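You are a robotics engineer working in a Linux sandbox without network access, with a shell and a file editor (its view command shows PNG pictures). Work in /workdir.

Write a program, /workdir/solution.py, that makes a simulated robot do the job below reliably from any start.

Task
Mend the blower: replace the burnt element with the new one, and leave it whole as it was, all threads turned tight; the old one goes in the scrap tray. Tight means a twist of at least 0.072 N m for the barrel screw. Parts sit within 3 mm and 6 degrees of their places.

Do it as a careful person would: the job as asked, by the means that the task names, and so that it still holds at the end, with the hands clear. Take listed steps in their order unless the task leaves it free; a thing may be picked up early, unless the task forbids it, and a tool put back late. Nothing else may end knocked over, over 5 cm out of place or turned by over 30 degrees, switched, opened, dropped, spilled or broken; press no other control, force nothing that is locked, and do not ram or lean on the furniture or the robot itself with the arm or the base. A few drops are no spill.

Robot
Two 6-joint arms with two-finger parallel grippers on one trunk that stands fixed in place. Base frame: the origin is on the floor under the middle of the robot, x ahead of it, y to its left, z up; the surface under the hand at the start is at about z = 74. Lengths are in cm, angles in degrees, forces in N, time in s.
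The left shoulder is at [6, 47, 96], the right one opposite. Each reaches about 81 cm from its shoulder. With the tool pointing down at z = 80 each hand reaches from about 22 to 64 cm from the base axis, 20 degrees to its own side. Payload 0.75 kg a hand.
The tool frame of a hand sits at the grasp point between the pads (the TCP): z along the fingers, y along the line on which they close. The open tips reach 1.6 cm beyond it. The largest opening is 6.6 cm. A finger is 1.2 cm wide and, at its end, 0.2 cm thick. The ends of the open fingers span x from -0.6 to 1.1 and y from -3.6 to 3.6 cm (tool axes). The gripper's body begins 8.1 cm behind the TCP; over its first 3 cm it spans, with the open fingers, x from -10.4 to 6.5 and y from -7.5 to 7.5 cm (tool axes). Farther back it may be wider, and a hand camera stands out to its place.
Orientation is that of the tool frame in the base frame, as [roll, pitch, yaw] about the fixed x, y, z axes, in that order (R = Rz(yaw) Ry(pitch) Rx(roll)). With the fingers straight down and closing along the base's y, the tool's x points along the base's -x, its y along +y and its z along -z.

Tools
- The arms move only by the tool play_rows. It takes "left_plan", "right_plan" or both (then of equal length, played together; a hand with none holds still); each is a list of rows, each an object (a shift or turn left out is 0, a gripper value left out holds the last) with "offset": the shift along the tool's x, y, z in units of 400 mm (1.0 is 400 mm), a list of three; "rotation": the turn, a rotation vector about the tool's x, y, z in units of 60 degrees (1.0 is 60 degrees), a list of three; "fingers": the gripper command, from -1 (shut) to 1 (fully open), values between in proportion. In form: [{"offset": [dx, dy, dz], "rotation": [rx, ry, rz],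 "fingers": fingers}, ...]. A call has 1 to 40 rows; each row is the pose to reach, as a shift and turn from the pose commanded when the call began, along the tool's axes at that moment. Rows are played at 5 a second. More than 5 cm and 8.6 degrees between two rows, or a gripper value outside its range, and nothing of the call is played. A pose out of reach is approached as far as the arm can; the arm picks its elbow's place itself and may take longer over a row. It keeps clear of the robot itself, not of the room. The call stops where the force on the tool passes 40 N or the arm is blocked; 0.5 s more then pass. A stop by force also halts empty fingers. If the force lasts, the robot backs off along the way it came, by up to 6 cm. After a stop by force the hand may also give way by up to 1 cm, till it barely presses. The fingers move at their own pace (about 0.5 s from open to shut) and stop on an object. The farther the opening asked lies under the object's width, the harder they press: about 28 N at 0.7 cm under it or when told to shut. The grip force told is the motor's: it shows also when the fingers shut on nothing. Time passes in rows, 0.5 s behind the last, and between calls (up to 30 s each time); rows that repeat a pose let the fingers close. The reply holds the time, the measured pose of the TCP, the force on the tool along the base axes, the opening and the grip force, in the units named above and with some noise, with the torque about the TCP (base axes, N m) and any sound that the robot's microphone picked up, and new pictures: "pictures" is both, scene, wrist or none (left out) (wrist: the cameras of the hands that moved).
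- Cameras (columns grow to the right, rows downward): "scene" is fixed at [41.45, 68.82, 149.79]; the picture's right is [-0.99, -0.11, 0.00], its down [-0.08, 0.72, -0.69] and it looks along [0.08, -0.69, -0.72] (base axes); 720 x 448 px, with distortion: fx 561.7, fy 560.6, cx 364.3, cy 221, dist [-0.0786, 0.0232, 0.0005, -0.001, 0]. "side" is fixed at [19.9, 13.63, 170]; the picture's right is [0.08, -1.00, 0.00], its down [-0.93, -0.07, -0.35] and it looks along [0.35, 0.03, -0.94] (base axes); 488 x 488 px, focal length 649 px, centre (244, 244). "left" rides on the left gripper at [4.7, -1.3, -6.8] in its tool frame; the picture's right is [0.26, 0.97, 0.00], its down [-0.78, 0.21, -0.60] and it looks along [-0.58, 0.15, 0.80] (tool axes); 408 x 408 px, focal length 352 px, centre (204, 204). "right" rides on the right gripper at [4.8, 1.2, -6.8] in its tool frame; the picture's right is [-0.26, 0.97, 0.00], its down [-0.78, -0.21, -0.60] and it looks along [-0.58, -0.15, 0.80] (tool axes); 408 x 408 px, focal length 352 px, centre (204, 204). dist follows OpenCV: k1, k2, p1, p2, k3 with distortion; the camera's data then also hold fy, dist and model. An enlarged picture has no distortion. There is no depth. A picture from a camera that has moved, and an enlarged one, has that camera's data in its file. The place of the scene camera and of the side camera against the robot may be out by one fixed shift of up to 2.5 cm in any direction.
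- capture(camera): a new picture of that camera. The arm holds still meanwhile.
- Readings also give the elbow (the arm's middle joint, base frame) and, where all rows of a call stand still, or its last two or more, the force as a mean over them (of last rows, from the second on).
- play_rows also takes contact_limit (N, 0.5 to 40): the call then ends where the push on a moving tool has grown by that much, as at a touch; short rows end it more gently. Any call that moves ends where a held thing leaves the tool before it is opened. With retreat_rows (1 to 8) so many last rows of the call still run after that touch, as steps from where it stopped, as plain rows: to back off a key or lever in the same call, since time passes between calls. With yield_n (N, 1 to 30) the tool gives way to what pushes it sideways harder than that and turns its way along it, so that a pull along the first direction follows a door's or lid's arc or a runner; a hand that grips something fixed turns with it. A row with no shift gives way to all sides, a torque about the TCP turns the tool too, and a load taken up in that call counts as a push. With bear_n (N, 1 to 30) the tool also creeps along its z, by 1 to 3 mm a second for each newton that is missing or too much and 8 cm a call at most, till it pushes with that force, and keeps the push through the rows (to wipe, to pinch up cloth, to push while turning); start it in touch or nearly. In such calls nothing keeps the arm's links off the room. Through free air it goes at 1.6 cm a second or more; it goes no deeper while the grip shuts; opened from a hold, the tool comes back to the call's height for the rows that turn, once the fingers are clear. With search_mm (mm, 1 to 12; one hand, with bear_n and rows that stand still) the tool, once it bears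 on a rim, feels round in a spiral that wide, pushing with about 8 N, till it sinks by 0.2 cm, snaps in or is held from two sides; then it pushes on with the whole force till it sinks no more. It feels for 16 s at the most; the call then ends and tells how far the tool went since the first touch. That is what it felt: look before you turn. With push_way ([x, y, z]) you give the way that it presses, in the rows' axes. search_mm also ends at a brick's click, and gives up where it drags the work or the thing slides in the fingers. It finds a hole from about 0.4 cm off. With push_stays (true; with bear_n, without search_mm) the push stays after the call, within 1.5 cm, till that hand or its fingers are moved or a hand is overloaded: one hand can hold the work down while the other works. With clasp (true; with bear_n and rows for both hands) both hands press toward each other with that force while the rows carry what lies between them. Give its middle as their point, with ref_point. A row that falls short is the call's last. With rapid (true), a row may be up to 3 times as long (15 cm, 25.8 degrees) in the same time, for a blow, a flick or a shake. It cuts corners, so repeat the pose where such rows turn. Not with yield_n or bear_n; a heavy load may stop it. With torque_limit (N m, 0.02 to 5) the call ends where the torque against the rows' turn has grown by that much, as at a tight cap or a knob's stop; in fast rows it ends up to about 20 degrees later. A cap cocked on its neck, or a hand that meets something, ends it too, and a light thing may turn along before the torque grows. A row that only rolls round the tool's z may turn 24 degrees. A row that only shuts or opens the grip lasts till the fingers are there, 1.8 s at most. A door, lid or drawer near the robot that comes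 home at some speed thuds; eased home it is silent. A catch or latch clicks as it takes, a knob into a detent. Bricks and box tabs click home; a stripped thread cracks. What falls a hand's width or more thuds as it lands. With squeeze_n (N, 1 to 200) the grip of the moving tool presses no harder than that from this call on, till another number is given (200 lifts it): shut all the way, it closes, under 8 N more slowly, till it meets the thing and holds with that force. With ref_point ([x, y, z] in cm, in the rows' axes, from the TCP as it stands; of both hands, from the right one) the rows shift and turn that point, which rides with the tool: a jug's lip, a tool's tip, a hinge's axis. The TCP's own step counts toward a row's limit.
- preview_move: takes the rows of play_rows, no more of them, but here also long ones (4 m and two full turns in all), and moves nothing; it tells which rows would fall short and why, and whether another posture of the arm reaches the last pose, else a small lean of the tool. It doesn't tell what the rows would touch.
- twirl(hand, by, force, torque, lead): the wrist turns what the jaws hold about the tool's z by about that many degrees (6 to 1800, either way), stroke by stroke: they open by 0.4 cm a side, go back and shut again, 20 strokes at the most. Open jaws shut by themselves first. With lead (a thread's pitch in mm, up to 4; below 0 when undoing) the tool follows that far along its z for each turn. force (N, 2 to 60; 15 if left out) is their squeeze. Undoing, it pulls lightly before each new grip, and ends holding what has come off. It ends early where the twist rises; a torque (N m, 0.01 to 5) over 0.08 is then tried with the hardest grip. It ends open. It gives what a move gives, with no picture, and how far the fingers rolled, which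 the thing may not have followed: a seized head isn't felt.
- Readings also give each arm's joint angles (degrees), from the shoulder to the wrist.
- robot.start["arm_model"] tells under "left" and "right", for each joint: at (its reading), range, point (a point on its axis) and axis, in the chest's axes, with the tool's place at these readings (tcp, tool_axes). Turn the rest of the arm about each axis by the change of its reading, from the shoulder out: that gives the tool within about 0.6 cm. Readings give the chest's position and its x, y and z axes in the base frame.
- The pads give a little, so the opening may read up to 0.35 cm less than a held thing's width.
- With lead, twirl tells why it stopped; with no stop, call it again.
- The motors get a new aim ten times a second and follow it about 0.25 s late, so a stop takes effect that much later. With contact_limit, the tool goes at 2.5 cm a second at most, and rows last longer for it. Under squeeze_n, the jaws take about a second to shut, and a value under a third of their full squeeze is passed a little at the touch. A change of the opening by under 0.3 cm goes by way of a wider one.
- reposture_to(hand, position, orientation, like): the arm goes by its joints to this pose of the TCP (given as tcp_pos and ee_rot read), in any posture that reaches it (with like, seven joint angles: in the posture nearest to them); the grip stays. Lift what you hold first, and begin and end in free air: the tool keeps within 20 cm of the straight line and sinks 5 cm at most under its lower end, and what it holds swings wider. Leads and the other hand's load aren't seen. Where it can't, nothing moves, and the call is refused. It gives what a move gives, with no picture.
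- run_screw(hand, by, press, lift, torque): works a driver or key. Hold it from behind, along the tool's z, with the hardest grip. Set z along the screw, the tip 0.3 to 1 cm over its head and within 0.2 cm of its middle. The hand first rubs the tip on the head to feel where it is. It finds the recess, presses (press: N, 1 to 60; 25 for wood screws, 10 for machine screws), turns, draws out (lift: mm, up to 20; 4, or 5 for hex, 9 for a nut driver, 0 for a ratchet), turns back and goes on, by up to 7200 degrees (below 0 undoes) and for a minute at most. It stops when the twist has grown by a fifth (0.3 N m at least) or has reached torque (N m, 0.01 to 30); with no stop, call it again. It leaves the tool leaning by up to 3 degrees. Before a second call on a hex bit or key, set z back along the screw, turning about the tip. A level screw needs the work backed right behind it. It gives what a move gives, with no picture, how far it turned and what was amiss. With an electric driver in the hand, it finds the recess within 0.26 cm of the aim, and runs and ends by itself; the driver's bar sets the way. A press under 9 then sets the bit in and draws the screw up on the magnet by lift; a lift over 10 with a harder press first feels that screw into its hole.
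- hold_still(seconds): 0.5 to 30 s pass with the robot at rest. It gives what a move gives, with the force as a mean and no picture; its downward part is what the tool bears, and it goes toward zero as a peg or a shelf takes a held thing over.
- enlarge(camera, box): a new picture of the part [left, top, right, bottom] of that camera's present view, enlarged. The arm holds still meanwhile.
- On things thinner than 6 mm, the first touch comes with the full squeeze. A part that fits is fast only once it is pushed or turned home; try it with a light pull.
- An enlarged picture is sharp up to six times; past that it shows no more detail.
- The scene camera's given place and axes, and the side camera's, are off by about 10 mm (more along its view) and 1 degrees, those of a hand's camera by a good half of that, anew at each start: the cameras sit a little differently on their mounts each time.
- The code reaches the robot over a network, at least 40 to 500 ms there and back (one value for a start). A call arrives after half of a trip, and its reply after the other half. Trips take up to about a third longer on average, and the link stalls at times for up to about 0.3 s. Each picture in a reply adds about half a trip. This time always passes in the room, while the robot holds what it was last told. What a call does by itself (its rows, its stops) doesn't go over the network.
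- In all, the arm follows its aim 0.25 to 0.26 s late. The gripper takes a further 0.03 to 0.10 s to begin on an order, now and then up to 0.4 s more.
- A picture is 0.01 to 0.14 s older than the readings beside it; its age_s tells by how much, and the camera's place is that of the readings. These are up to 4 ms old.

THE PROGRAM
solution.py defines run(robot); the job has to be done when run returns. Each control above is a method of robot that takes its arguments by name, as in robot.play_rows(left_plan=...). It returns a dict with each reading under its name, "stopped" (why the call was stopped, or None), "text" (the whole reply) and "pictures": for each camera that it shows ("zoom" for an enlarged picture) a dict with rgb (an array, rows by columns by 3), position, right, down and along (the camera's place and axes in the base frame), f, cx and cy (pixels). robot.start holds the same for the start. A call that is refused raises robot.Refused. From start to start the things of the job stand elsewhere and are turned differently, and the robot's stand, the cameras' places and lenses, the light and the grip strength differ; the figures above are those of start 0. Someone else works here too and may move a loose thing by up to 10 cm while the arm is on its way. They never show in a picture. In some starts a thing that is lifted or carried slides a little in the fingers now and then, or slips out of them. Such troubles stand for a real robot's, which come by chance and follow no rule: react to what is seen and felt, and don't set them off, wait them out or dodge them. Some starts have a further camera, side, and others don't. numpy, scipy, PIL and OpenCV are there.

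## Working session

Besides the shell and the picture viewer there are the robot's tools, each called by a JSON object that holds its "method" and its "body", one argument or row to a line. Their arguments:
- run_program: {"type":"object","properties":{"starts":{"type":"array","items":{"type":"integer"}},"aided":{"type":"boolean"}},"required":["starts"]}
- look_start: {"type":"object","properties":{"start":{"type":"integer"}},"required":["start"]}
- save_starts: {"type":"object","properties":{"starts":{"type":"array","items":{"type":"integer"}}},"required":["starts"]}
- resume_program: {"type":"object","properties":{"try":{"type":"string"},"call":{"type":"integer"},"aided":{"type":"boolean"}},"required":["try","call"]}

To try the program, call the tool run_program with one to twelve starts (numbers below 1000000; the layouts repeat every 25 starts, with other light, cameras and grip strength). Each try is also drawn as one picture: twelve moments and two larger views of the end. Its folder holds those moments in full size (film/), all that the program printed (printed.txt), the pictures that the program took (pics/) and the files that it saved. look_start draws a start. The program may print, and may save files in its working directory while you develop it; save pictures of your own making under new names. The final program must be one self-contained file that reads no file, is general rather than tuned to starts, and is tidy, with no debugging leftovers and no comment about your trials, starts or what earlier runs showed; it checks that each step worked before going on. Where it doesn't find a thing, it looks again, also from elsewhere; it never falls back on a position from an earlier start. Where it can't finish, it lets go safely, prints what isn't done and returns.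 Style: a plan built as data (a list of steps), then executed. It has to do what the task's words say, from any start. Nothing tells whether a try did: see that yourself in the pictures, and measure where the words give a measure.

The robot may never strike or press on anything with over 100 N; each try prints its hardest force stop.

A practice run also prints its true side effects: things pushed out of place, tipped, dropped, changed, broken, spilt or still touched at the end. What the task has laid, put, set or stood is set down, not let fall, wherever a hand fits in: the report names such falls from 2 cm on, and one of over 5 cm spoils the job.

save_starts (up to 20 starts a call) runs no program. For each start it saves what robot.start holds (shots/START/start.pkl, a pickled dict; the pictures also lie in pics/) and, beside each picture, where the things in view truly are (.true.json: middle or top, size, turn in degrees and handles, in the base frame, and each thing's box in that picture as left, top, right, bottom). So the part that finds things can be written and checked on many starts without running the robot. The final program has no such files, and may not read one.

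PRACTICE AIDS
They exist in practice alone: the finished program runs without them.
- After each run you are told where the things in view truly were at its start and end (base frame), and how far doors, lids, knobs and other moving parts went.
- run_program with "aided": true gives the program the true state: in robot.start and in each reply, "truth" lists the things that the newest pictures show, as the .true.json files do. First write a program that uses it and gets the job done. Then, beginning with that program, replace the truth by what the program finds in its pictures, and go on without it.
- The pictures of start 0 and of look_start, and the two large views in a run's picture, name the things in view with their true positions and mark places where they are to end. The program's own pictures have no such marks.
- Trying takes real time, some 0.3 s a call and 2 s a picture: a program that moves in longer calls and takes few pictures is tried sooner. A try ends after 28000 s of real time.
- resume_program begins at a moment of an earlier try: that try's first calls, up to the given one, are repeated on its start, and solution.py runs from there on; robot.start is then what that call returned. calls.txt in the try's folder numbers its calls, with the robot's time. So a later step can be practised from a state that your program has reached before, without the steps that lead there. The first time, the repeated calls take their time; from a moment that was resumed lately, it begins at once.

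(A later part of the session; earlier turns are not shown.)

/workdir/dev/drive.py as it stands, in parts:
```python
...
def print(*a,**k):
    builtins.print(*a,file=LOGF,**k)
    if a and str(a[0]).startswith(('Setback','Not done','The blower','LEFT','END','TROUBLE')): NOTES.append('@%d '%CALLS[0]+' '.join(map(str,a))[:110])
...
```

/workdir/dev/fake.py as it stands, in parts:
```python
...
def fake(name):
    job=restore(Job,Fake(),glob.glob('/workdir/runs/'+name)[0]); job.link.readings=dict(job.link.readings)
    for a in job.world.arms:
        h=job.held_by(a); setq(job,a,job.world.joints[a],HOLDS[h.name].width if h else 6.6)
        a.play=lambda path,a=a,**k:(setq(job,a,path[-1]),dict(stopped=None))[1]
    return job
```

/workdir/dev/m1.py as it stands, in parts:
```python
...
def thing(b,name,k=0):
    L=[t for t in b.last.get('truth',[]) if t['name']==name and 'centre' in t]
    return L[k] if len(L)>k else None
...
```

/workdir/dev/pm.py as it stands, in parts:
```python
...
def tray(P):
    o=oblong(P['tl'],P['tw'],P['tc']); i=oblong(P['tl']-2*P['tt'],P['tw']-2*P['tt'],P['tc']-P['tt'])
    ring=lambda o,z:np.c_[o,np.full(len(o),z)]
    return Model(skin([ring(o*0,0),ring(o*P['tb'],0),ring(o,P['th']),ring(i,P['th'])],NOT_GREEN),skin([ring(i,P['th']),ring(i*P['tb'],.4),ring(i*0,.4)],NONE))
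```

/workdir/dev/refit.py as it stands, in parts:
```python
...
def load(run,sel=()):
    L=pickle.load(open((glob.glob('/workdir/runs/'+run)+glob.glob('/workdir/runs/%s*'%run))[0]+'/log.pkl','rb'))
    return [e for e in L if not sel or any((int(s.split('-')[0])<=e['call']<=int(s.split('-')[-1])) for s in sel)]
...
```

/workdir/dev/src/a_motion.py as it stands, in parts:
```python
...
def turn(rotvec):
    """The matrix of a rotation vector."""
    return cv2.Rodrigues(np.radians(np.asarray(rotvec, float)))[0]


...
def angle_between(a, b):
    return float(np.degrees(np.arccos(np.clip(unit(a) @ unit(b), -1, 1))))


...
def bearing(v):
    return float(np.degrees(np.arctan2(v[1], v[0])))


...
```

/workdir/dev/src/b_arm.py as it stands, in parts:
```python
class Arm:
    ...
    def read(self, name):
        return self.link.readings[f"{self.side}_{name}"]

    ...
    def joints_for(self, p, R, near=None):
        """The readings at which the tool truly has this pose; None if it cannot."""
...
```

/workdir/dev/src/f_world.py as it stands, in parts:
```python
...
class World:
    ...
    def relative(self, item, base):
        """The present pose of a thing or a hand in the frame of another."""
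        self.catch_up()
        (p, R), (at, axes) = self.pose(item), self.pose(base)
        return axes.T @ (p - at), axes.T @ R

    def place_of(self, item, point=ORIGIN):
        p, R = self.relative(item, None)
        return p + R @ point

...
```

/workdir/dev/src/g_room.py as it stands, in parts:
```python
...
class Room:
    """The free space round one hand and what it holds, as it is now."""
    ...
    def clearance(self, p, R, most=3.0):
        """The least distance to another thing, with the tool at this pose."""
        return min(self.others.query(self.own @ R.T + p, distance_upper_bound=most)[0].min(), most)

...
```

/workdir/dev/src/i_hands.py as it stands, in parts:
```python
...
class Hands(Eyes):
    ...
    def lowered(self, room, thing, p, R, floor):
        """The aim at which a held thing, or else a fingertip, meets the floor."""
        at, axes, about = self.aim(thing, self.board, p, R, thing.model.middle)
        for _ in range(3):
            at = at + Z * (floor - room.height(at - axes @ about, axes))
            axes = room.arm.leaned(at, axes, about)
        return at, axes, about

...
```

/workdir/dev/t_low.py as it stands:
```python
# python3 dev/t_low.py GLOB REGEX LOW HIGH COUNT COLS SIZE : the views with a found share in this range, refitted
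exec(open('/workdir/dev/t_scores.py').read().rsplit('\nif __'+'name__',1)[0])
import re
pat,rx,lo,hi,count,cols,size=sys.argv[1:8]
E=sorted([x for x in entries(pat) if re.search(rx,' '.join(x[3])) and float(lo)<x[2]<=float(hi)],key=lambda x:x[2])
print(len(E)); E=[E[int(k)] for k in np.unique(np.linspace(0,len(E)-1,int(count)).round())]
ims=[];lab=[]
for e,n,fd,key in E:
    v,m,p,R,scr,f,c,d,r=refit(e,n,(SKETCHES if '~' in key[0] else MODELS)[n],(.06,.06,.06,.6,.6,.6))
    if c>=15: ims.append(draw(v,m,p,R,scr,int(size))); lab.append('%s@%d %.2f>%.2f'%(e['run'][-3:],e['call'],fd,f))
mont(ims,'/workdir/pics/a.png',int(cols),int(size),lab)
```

View /workdir/pics/a.png

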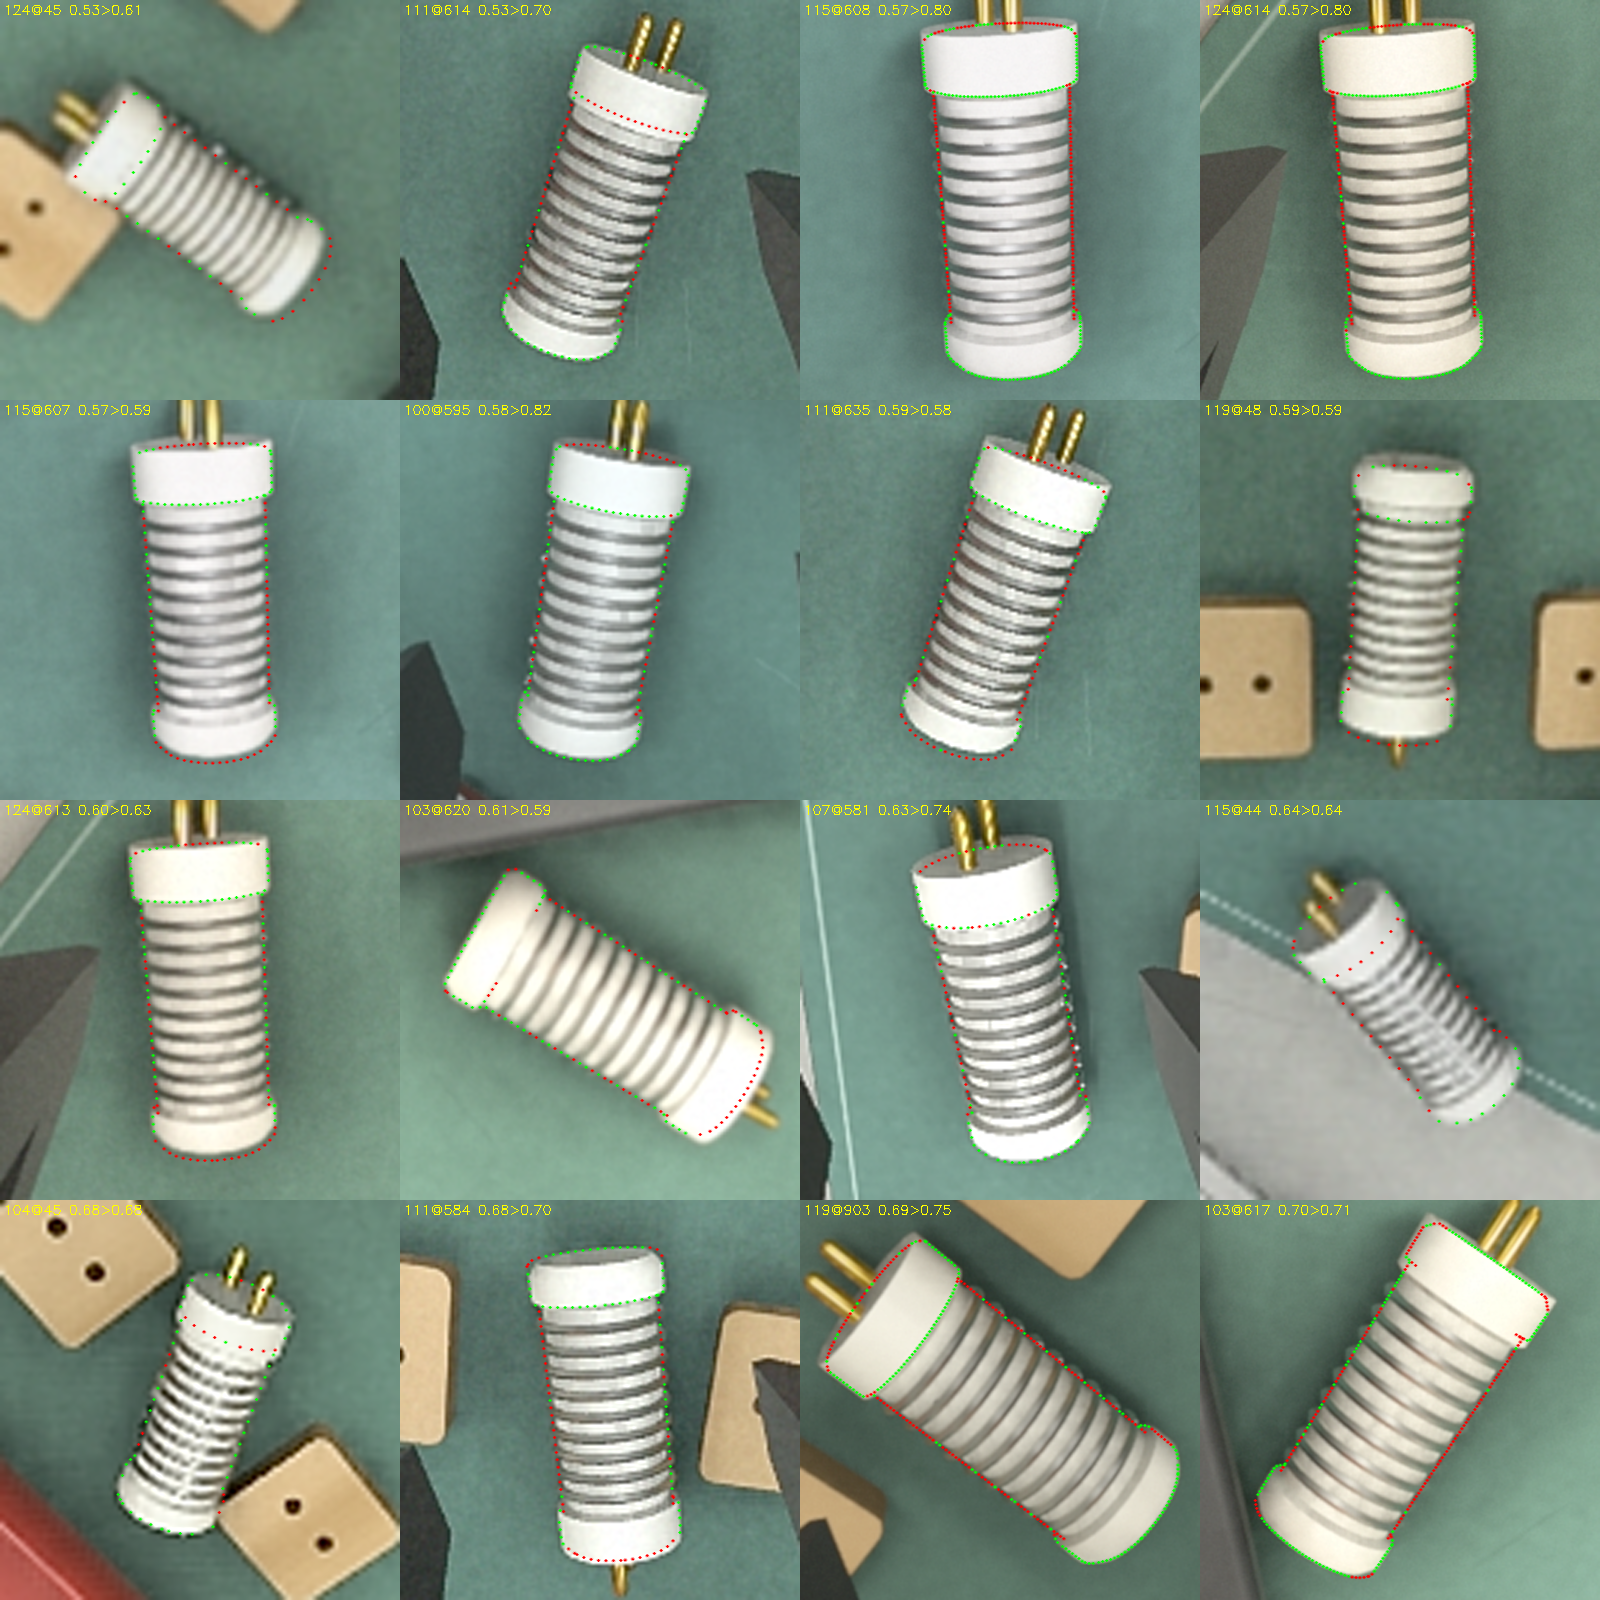

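```bash
cd /workdir; python3 dev/t_low.py '07[59]_*' '(element|driver) right (own|other)' 0.3 0.72 24 6 300
```

```text
91
```

View /workdir/pics/a.png

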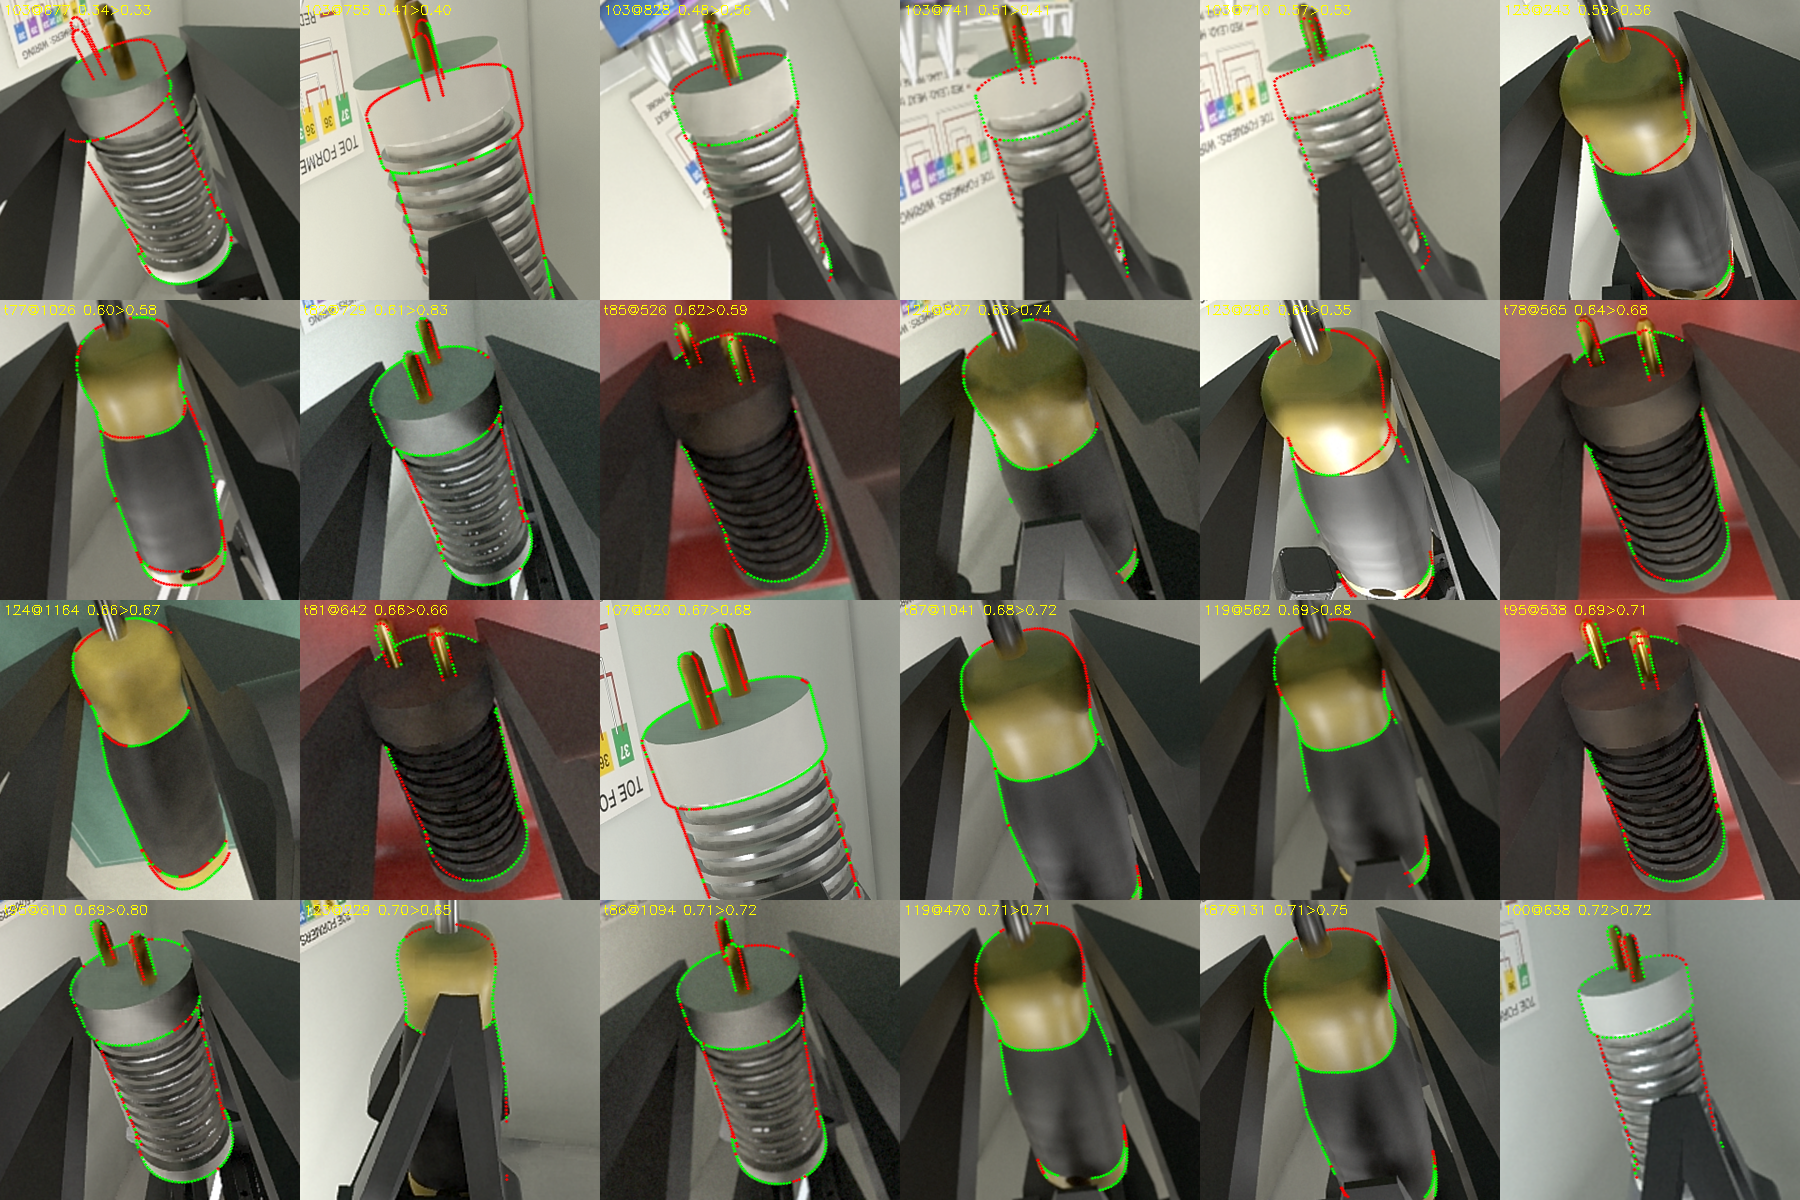

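```bash
cd /workdir; cat dev/fake.py; cat dev/ed.py; cat > dev/t_102.py <<'E'
exec(open('/workdir/dev/fake.py').read())
job=fake('079_start102/c785.pkl'); w=job.world; thing,tray=w['burnt element'],w['tray']; arm=job.right
print(w.place_of(tray),bearing(w.relative(tray,None)[1][:,0]),thing.p,thing.R[:,2],arm.errors[:6])
room=Room(w,arm,arm.gap+1.2,but=[job.left]); height,la=RESTS[thing.name][0]; up=bearing(-thing.R[2])
for x,y in ((0,0),(-1.5,0),(1.5,0),(-2.5,-1),(0,-1),(0,1)):
  spot=(tray.p+x*tray.R[:,0]+y*tray.R[:,1])*(1,1,0)
  for yaw in range(0,360,15):
    R=turn(Z*yaw)@la@turn(-Z*up); p=spot+(TRAY_FLOOR+height)*Z-R@thing.model.middle
    at,axes,about=job.lowered(room,thing,p,R,TRAY_FLOOR); q=arm.joints_for(at-axes@about,axes)
    slope=abs(np.degrees(np.arcsin((axes@thing.R)[2,2])))
    if slope<16: print(x,y,yaw,'slope %.0f lean %.0f'%(slope,angle_between(axes[:,2],-Z)),'clear %.2f'%room.clearance(at-axes@about,axes,1.5),q,'z %.2f'%(at[2]-room.floor))
E
python3 dev/t_102.py
```

```text
# offline stand-in: restores a dumped state, moves kinematically (for geometry checks only)
exec(open('/workdir/dev/S.py').read()); exec(open('/workdir/dev/dbg.py').read())
import copy
class Fake:
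    def __init__(self): self.start=copy.deepcopy(START)
def setq(job,arm,q,gap=None):
    r=job.link.readings; p,R=arm.chain.forward(q); j=np.zeros(7); j[Chain.JOINTS]=q
    r[arm.side+'_joint angles']=list(j); r[arm.side+'_tcp_pos']=list(p); r[arm.side+'_ee_rot']=list(Rotation.from_matrix(R).as_euler('xyz',degrees=True))
    if gap is not None: r[arm.side+'_finger_gap']=gap
def fake(name):
    job=restore(Job,Fake(),glob.glob('/workdir/runs/'+name)[0]); job.link.readings=dict(job.link.readings)
    for a in job.world.arms:
        h=job.held_by(a); setq(job,a,job.world.joints[a],HOLDS[h.name].width if h else 6.6)
        a.play=lambda path,a=a,**k:(setq(job,a,path[-1]),dict(stopped=None))[1]
    return job
def edit(name,*pairs):
    f=name if name.startswith('/') else '/workdir/dev/src/'+name; s=open(f).read()
    for a,b in pairs:
        if isinstance(a,tuple):
            assert s.count(a[0])==1,(name,a,s.count(a[0]))
            i=s.index(a[0]); j=s.index(a[1],i) if a[1] else len(s); s=s[:i]+b+s[j:]
        else:
            assert s.count(a)==1,(name,a,s.count(a)); s=s.replace(a,b)
    open(f,'w').write(s)
[58.6  -4.12 74.84] 7.034488748438058 [0.53 0.03 0.27] [-1.   -0.   -0.01] [ 1.28  0.96 -0.78 -3.2  -0.99 -0.8 ]
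0 0 90 slope 14 lean 22 clear 0.76 [ 36.76  64.7   39.41   2.24  54.71 -49.25] z 2.80
0 0 105 slope 9 lean 24 clear 0.26 [ 36.58  64.8   39.44   1.96  53.27 -63.89] z 2.70
0 0 120 slope 4 lean 25 clear 0.08 [ 36.5   64.96  39.45   1.75  51.64 -78.57] z 2.53
0 0 135 slope 3 lean 27 clear 0.04 [ 36.5   65.18  39.43   1.63  49.92 -93.36] z 2.31
0 0 150 slope 10 lean 28 clear 0.04 [  36.6    65.45   39.38    1.63   48.23 -108.3 ] z 2.06
0 0 285 slope 11 lean 28 clear 0.83 [ 39.08  65.52  39.33   5.19  48.11 112.32] z 2.00
0 0 300 slope 4 lean 27 clear 0.51 [39.18 65.23 39.39  5.2  49.81 97.37] z 2.28
0 0 315 slope 2 lean 25 clear 0.39 [39.19 65.   39.42  5.09 51.53 82.58] z 2.50
0 0 330 slope 8 lean 24 clear 0.48 [39.11 64.8  39.42  4.89 53.19 67.89] z 2.70
0 0 345 slope 13 lean 23 clear 0.86 [38.94 64.7  39.4   4.61 54.63 53.25] z 2.80
-1.5 0 0 slope 13 lean 17 clear 0.36 [39.44 64.91 38.05  4.14 61.2  39.75] z 2.63
-1.5 0 15 slope 15 lean 16 clear 0.40 [39.12 64.95 38.02  3.87 61.99 24.94] z 2.58
-1.5 0 60 slope 16 lean 16 clear 0.03 [ 37.98  64.94  38.02   3.01  62.09 -19.58] z 2.59
-1.5 0 75 slope 14 lean 17 clear 0.05 [ 37.65  64.9   38.06   2.74  61.36 -34.38] z 2.64
-1.5 0 90 slope 12 lean 18 clear 0.29 [ 37.38  64.91  38.1    2.49  60.24 -49.16] z 2.62
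-1.5 0 105 slope 8 lean 19 clear 0.40 [ 37.19  64.98  38.14   2.27  58.83 -63.9 ] z 2.55
-1.5 0 120 slope 3 lean 21 clear 0.13 [ 37.09  65.1   38.16   2.11  57.23 -78.66] z 2.43
-1.5 0 135 slope 2 lean 22 clear 0.06 [ 37.09  65.26  38.16   2.02  55.54 -93.47] z 2.25
-1.5 0 150 slope 8 lean 24 clear 0.06 [  37.19   65.47   38.13    2.02   53.89 -108.38] z 2.04
-1.5 0 165 slope 14 lean 25 clear 0.19 [  37.38   65.41   38.1     2.14   52.64 -123.44] z 2.10
-1.5 0 270 slope 16 lean 25 clear 0.44 [ 39.63  65.37  38.05   4.64  52.54 128.86] z 2.16
-1.5 0 285 slope 10 lean 24 clear 0.12 [ 39.83  65.56  38.08   4.79  53.62 113.77] z 1.96
-1.5 0 300 slope 4 lean 23 clear 0.11 [39.94 65.33 38.11  4.81 55.28 98.84] z 2.20
-1.5 0 315 slope 2 lean 21 clear 0.06 [39.96 65.15 38.12  4.74 56.97 84.02] z 2.38
-1.5 0 330 slope 6 lean 20 clear 0.06 [39.88 64.99 38.11  4.59 58.6  69.26] z 2.54
-1.5 0 345 slope 10 lean 18 clear 0.10 [39.7  64.92 38.09  4.38 60.04 54.51] z 2.62
1.5 0 105 slope 11 lean 29 clear 0.15 [ 36.02  64.6   41.16   1.46  46.92 -63.62] z 2.84
1.5 0 120 slope 4 lean 30 clear 0.08 [ 35.95  64.82  41.14   1.17  45.25 -78.2 ] z 2.63
1.5 0 135 slope 3 lean 32 clear 0.05 [ 35.96  65.1   41.09   1.01  43.5  -92.95] z 2.37
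1.5 0 150 slope 12 lean 33 clear 0.08 [  36.05   65.43   41.01    1.     41.79 -107.93] z 2.06
1.5 0 285 slope 12 lean 33 clear 0.82 [ 38.33  65.46  40.97   5.82  41.82 110.62] z 2.04
1.5 0 300 slope 4 lean 32 clear 0.73 [38.42 65.13 41.06  5.82 43.54 95.65] z 2.35
1.5 0 315 slope 3 lean 30 clear 0.65 [38.43 64.83 41.12  5.65 45.29 80.91] z 2.63
1.5 0 330 slope 10 lean 29 clear 0.71 [38.35 64.59 41.14  5.36 46.96 66.34] z 2.86
1.5 0 345 slope 16 lean 27 clear 1.03 [38.19 64.45 41.14  4.99 48.41 51.85] z 2.99
-2.5 -1 0 slope 10 lean 13 clear 0.13 [39.23 65.14 36.96  4.01 66.56 39.9 ] z 2.42
-2.5 -1 15 slope 11 lean 12 clear 0.05 [38.88 65.18 36.93  3.79 67.35 24.94] z 2.37
-2.5 -1 30 slope 12 lean 11 clear 0.08 [38.49 65.25 36.92  3.55 67.73  9.94] z 2.30
-2.5 -1 45 slope 12 lean 11 clear 0.02 [38.08 65.24 36.92  3.31 67.76 -5.07] z 2.31
-2.5 -1 60 slope 12 lean 12 clear 0.07 [ 37.68  65.17  36.94   3.07  67.43 -20.08] z 2.38
-2.5 -1 75 slope 11 lean 13 clear 0.08 [ 37.33  65.13  36.98   2.85  66.68 -35.04] z 2.42
-2.5 -1 90 slope 9 lean 14 clear 0.08 [ 37.04  65.13  37.02   2.65  65.56 -49.94] z 2.42
-2.5 -1 105 slope 6 lean 15 clear 0.06 [ 36.84  65.16  37.06   2.48  64.17 -64.78] z 2.38
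-2.5 -1 120 slope 3 lean 16 clear 0.06 [ 36.74  65.24  37.09   2.35  62.6  -79.6 ] z 2.29
-2.5 -1 135 slope 2 lean 18 clear 0.06 [ 36.75  65.36  37.09   2.29  60.95 -94.43] z 2.17
-2.5 -1 150 slope 7 lean 19 clear 0.01 [  36.85   65.52   37.08    2.3    59.34 -109.32] z 2.00
-2.5 -1 165 slope 12 lean 21 clear 0.11 [  37.05   65.51   37.04    2.41   58.06 -124.3 ] z 2.01
-2.5 -1 270 slope 13 lean 21 clear 0.11 [ 39.43  65.47  36.99   4.39  58.   129.18] z 2.06
-2.5 -1 285 slope 8 lean 20 clear 0.05 [ 39.64  65.59  37.02   4.51  59.14 114.18] z 1.94
-2.5 -1 300 slope 3 lean 18 clear 0.09 [39.76 65.41 37.04  4.53 60.76 99.28] z 2.13
-2.5 -1 315 slope 1 lean 17 clear 0.08 [39.78 65.28 37.04  4.48 62.4  84.45] z 2.26
-2.5 -1 330 slope 5 lean 15 clear 0.11 [39.69 65.18 37.03  4.37 64.   69.63] z 2.37
-2.5 -1 345 slope 8 lean 14 clear 0.08 [39.5  65.13 37.    4.21 65.42 54.79] z 2.42
0 -1 0 slope 15 lean 20 clear 0.18 [37.98 64.78 38.77  4.2  58.18 38.12] z 2.74
0 -1 75 slope 16 lean 20 clear 0.14 [ 36.25  64.77  38.78   2.62  58.16 -35.52] z 2.75
0 -1 90 slope 13 lean 21 clear 0.14 [ 35.99  64.8   38.82   2.33  57.01 -50.21] z 2.72
0 -1 105 slope 8 lean 22 clear 0.08 [ 35.82  64.88  38.86   2.09  55.57 -64.9 ] z 2.63
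0 -1 120 slope 3 lean 23 clear 0.09 [ 35.73  65.04  38.87   1.9   53.93 -79.62] z 2.48
0 -1 135 slope 3 lean 25 clear 0.07 [ 35.75  65.23  38.86   1.8   52.23 -94.42] z 2.28
0 -1 150 slope 9 lean 26 clear 0.05 [  35.85   65.48   38.81    1.81   50.56 -109.36] z 2.03
0 -1 165 slope 16 lean 28 clear 0.04 [  36.03   65.34   38.79    1.97   49.4  -124.49] z 2.17
0 -1 285 slope 10 lean 26 clear 0.44 [ 38.4   65.52  38.77   5.    50.6  111.94] z 2.00
0 -1 300 slope 4 lean 25 clear 0.47 [38.5  65.26 38.82  5.01 52.28 97.01] z 2.26
0 -1 315 slope 2 lean 23 clear 0.45 [38.5  65.05 38.83  4.91 53.99 82.21] z 2.47
0 -1 330 slope 8 lean 22 clear 0.58 [38.42 64.88 38.83  4.73 55.63 67.49] z 2.64
0 -1 345 slope 12 lean 21 clear 0.51 [38.24 64.79 38.8   4.48 57.05 52.81] z 2.73
0 1 90 slope 15 lean 24 clear 0.51 [ 37.51  64.6   40.09   2.12  52.24 -48.28] z 2.88
0 1 105 slope 10 lean 26 clear 0.46 [ 37.34  64.71  40.11   1.8   50.8  -62.85] z 2.77
0 1 120 slope 4 lean 27 clear 0.44 [ 37.25  64.89  40.12   1.56  49.17 -77.49] z 2.59
0 1 135 slope 3 lean 29 clear 0.21 [ 37.25  65.13  40.09   1.41  47.43 -92.25] z 2.35
0 1 150 slope 10 lean 30 clear 0.24 [  37.34   65.42   40.03    1.4    45.73 -107.2 ] z 2.08
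0 1 285 slope 12 lean 30 clear 0.13 [ 39.74  65.47  39.98   5.41  45.49 112.64] z 2.04
0 1 300 slope 5 lean 29 clear 0.10 [39.84 65.2  40.04  5.43 47.16 97.67] z 2.29
0 1 315 slope 2 lean 27 clear 0.07 [39.86 64.95 40.08  5.31 48.89 82.88] z 2.54
0 1 330 slope 9 lean 26 clear 0.14 [39.79 64.73 40.1   5.08 50.57 68.23] z 2.75
0 1 345 slope 14 lean 25 clear 0.13 [39.63 64.6  40.08  4.78 52.03 53.64] z 2.87
```

```bash
cd /workdir; python3 dev/t_low.py '079_*' 'guard left (own|stack|near)' 0.3 1 18 6 300; python3 - <<'E'
import pickle,numpy as np,glob,os
np.set_printoptions(precision=2,suppress=True,linewidth=200)
E={}
for d in sorted(glob.glob('/workdir/runs/0[5-7]*')):
    fs=sorted(glob.glob(d+'/c*.pkl'),key=lambda f:int(os.path.basename(f)[1:-4]))
    if len(fs)>8 and '105' not in d and '117' not in d:
        S=pickle.load(open(fs[-1],'rb')); E[d.split('start')[1]]=[S['arms'][a][0][:18] for a in ('left','right')]
A=np.array(list(E.values())).reshape(-1,18); A[:,6:12]*=100; print(len(A)); print(np.sqrt((A**2).mean(0))); print(np.abs(A).max(0))
E
```

```text
262
78
[1.01 0.78 0.55 2.27 1.6  1.85 0.   0.28 0.52 1.95 1.09 0.   0.35 0.37 0.66 0.36 0.33 0.4 ]
[2.05 1.67 1.42 5.03 4.29 6.12 0.   0.62 1.28 5.23 3.15 0.   0.87 1.12 1.52 1.57 0.82 1.24]
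```

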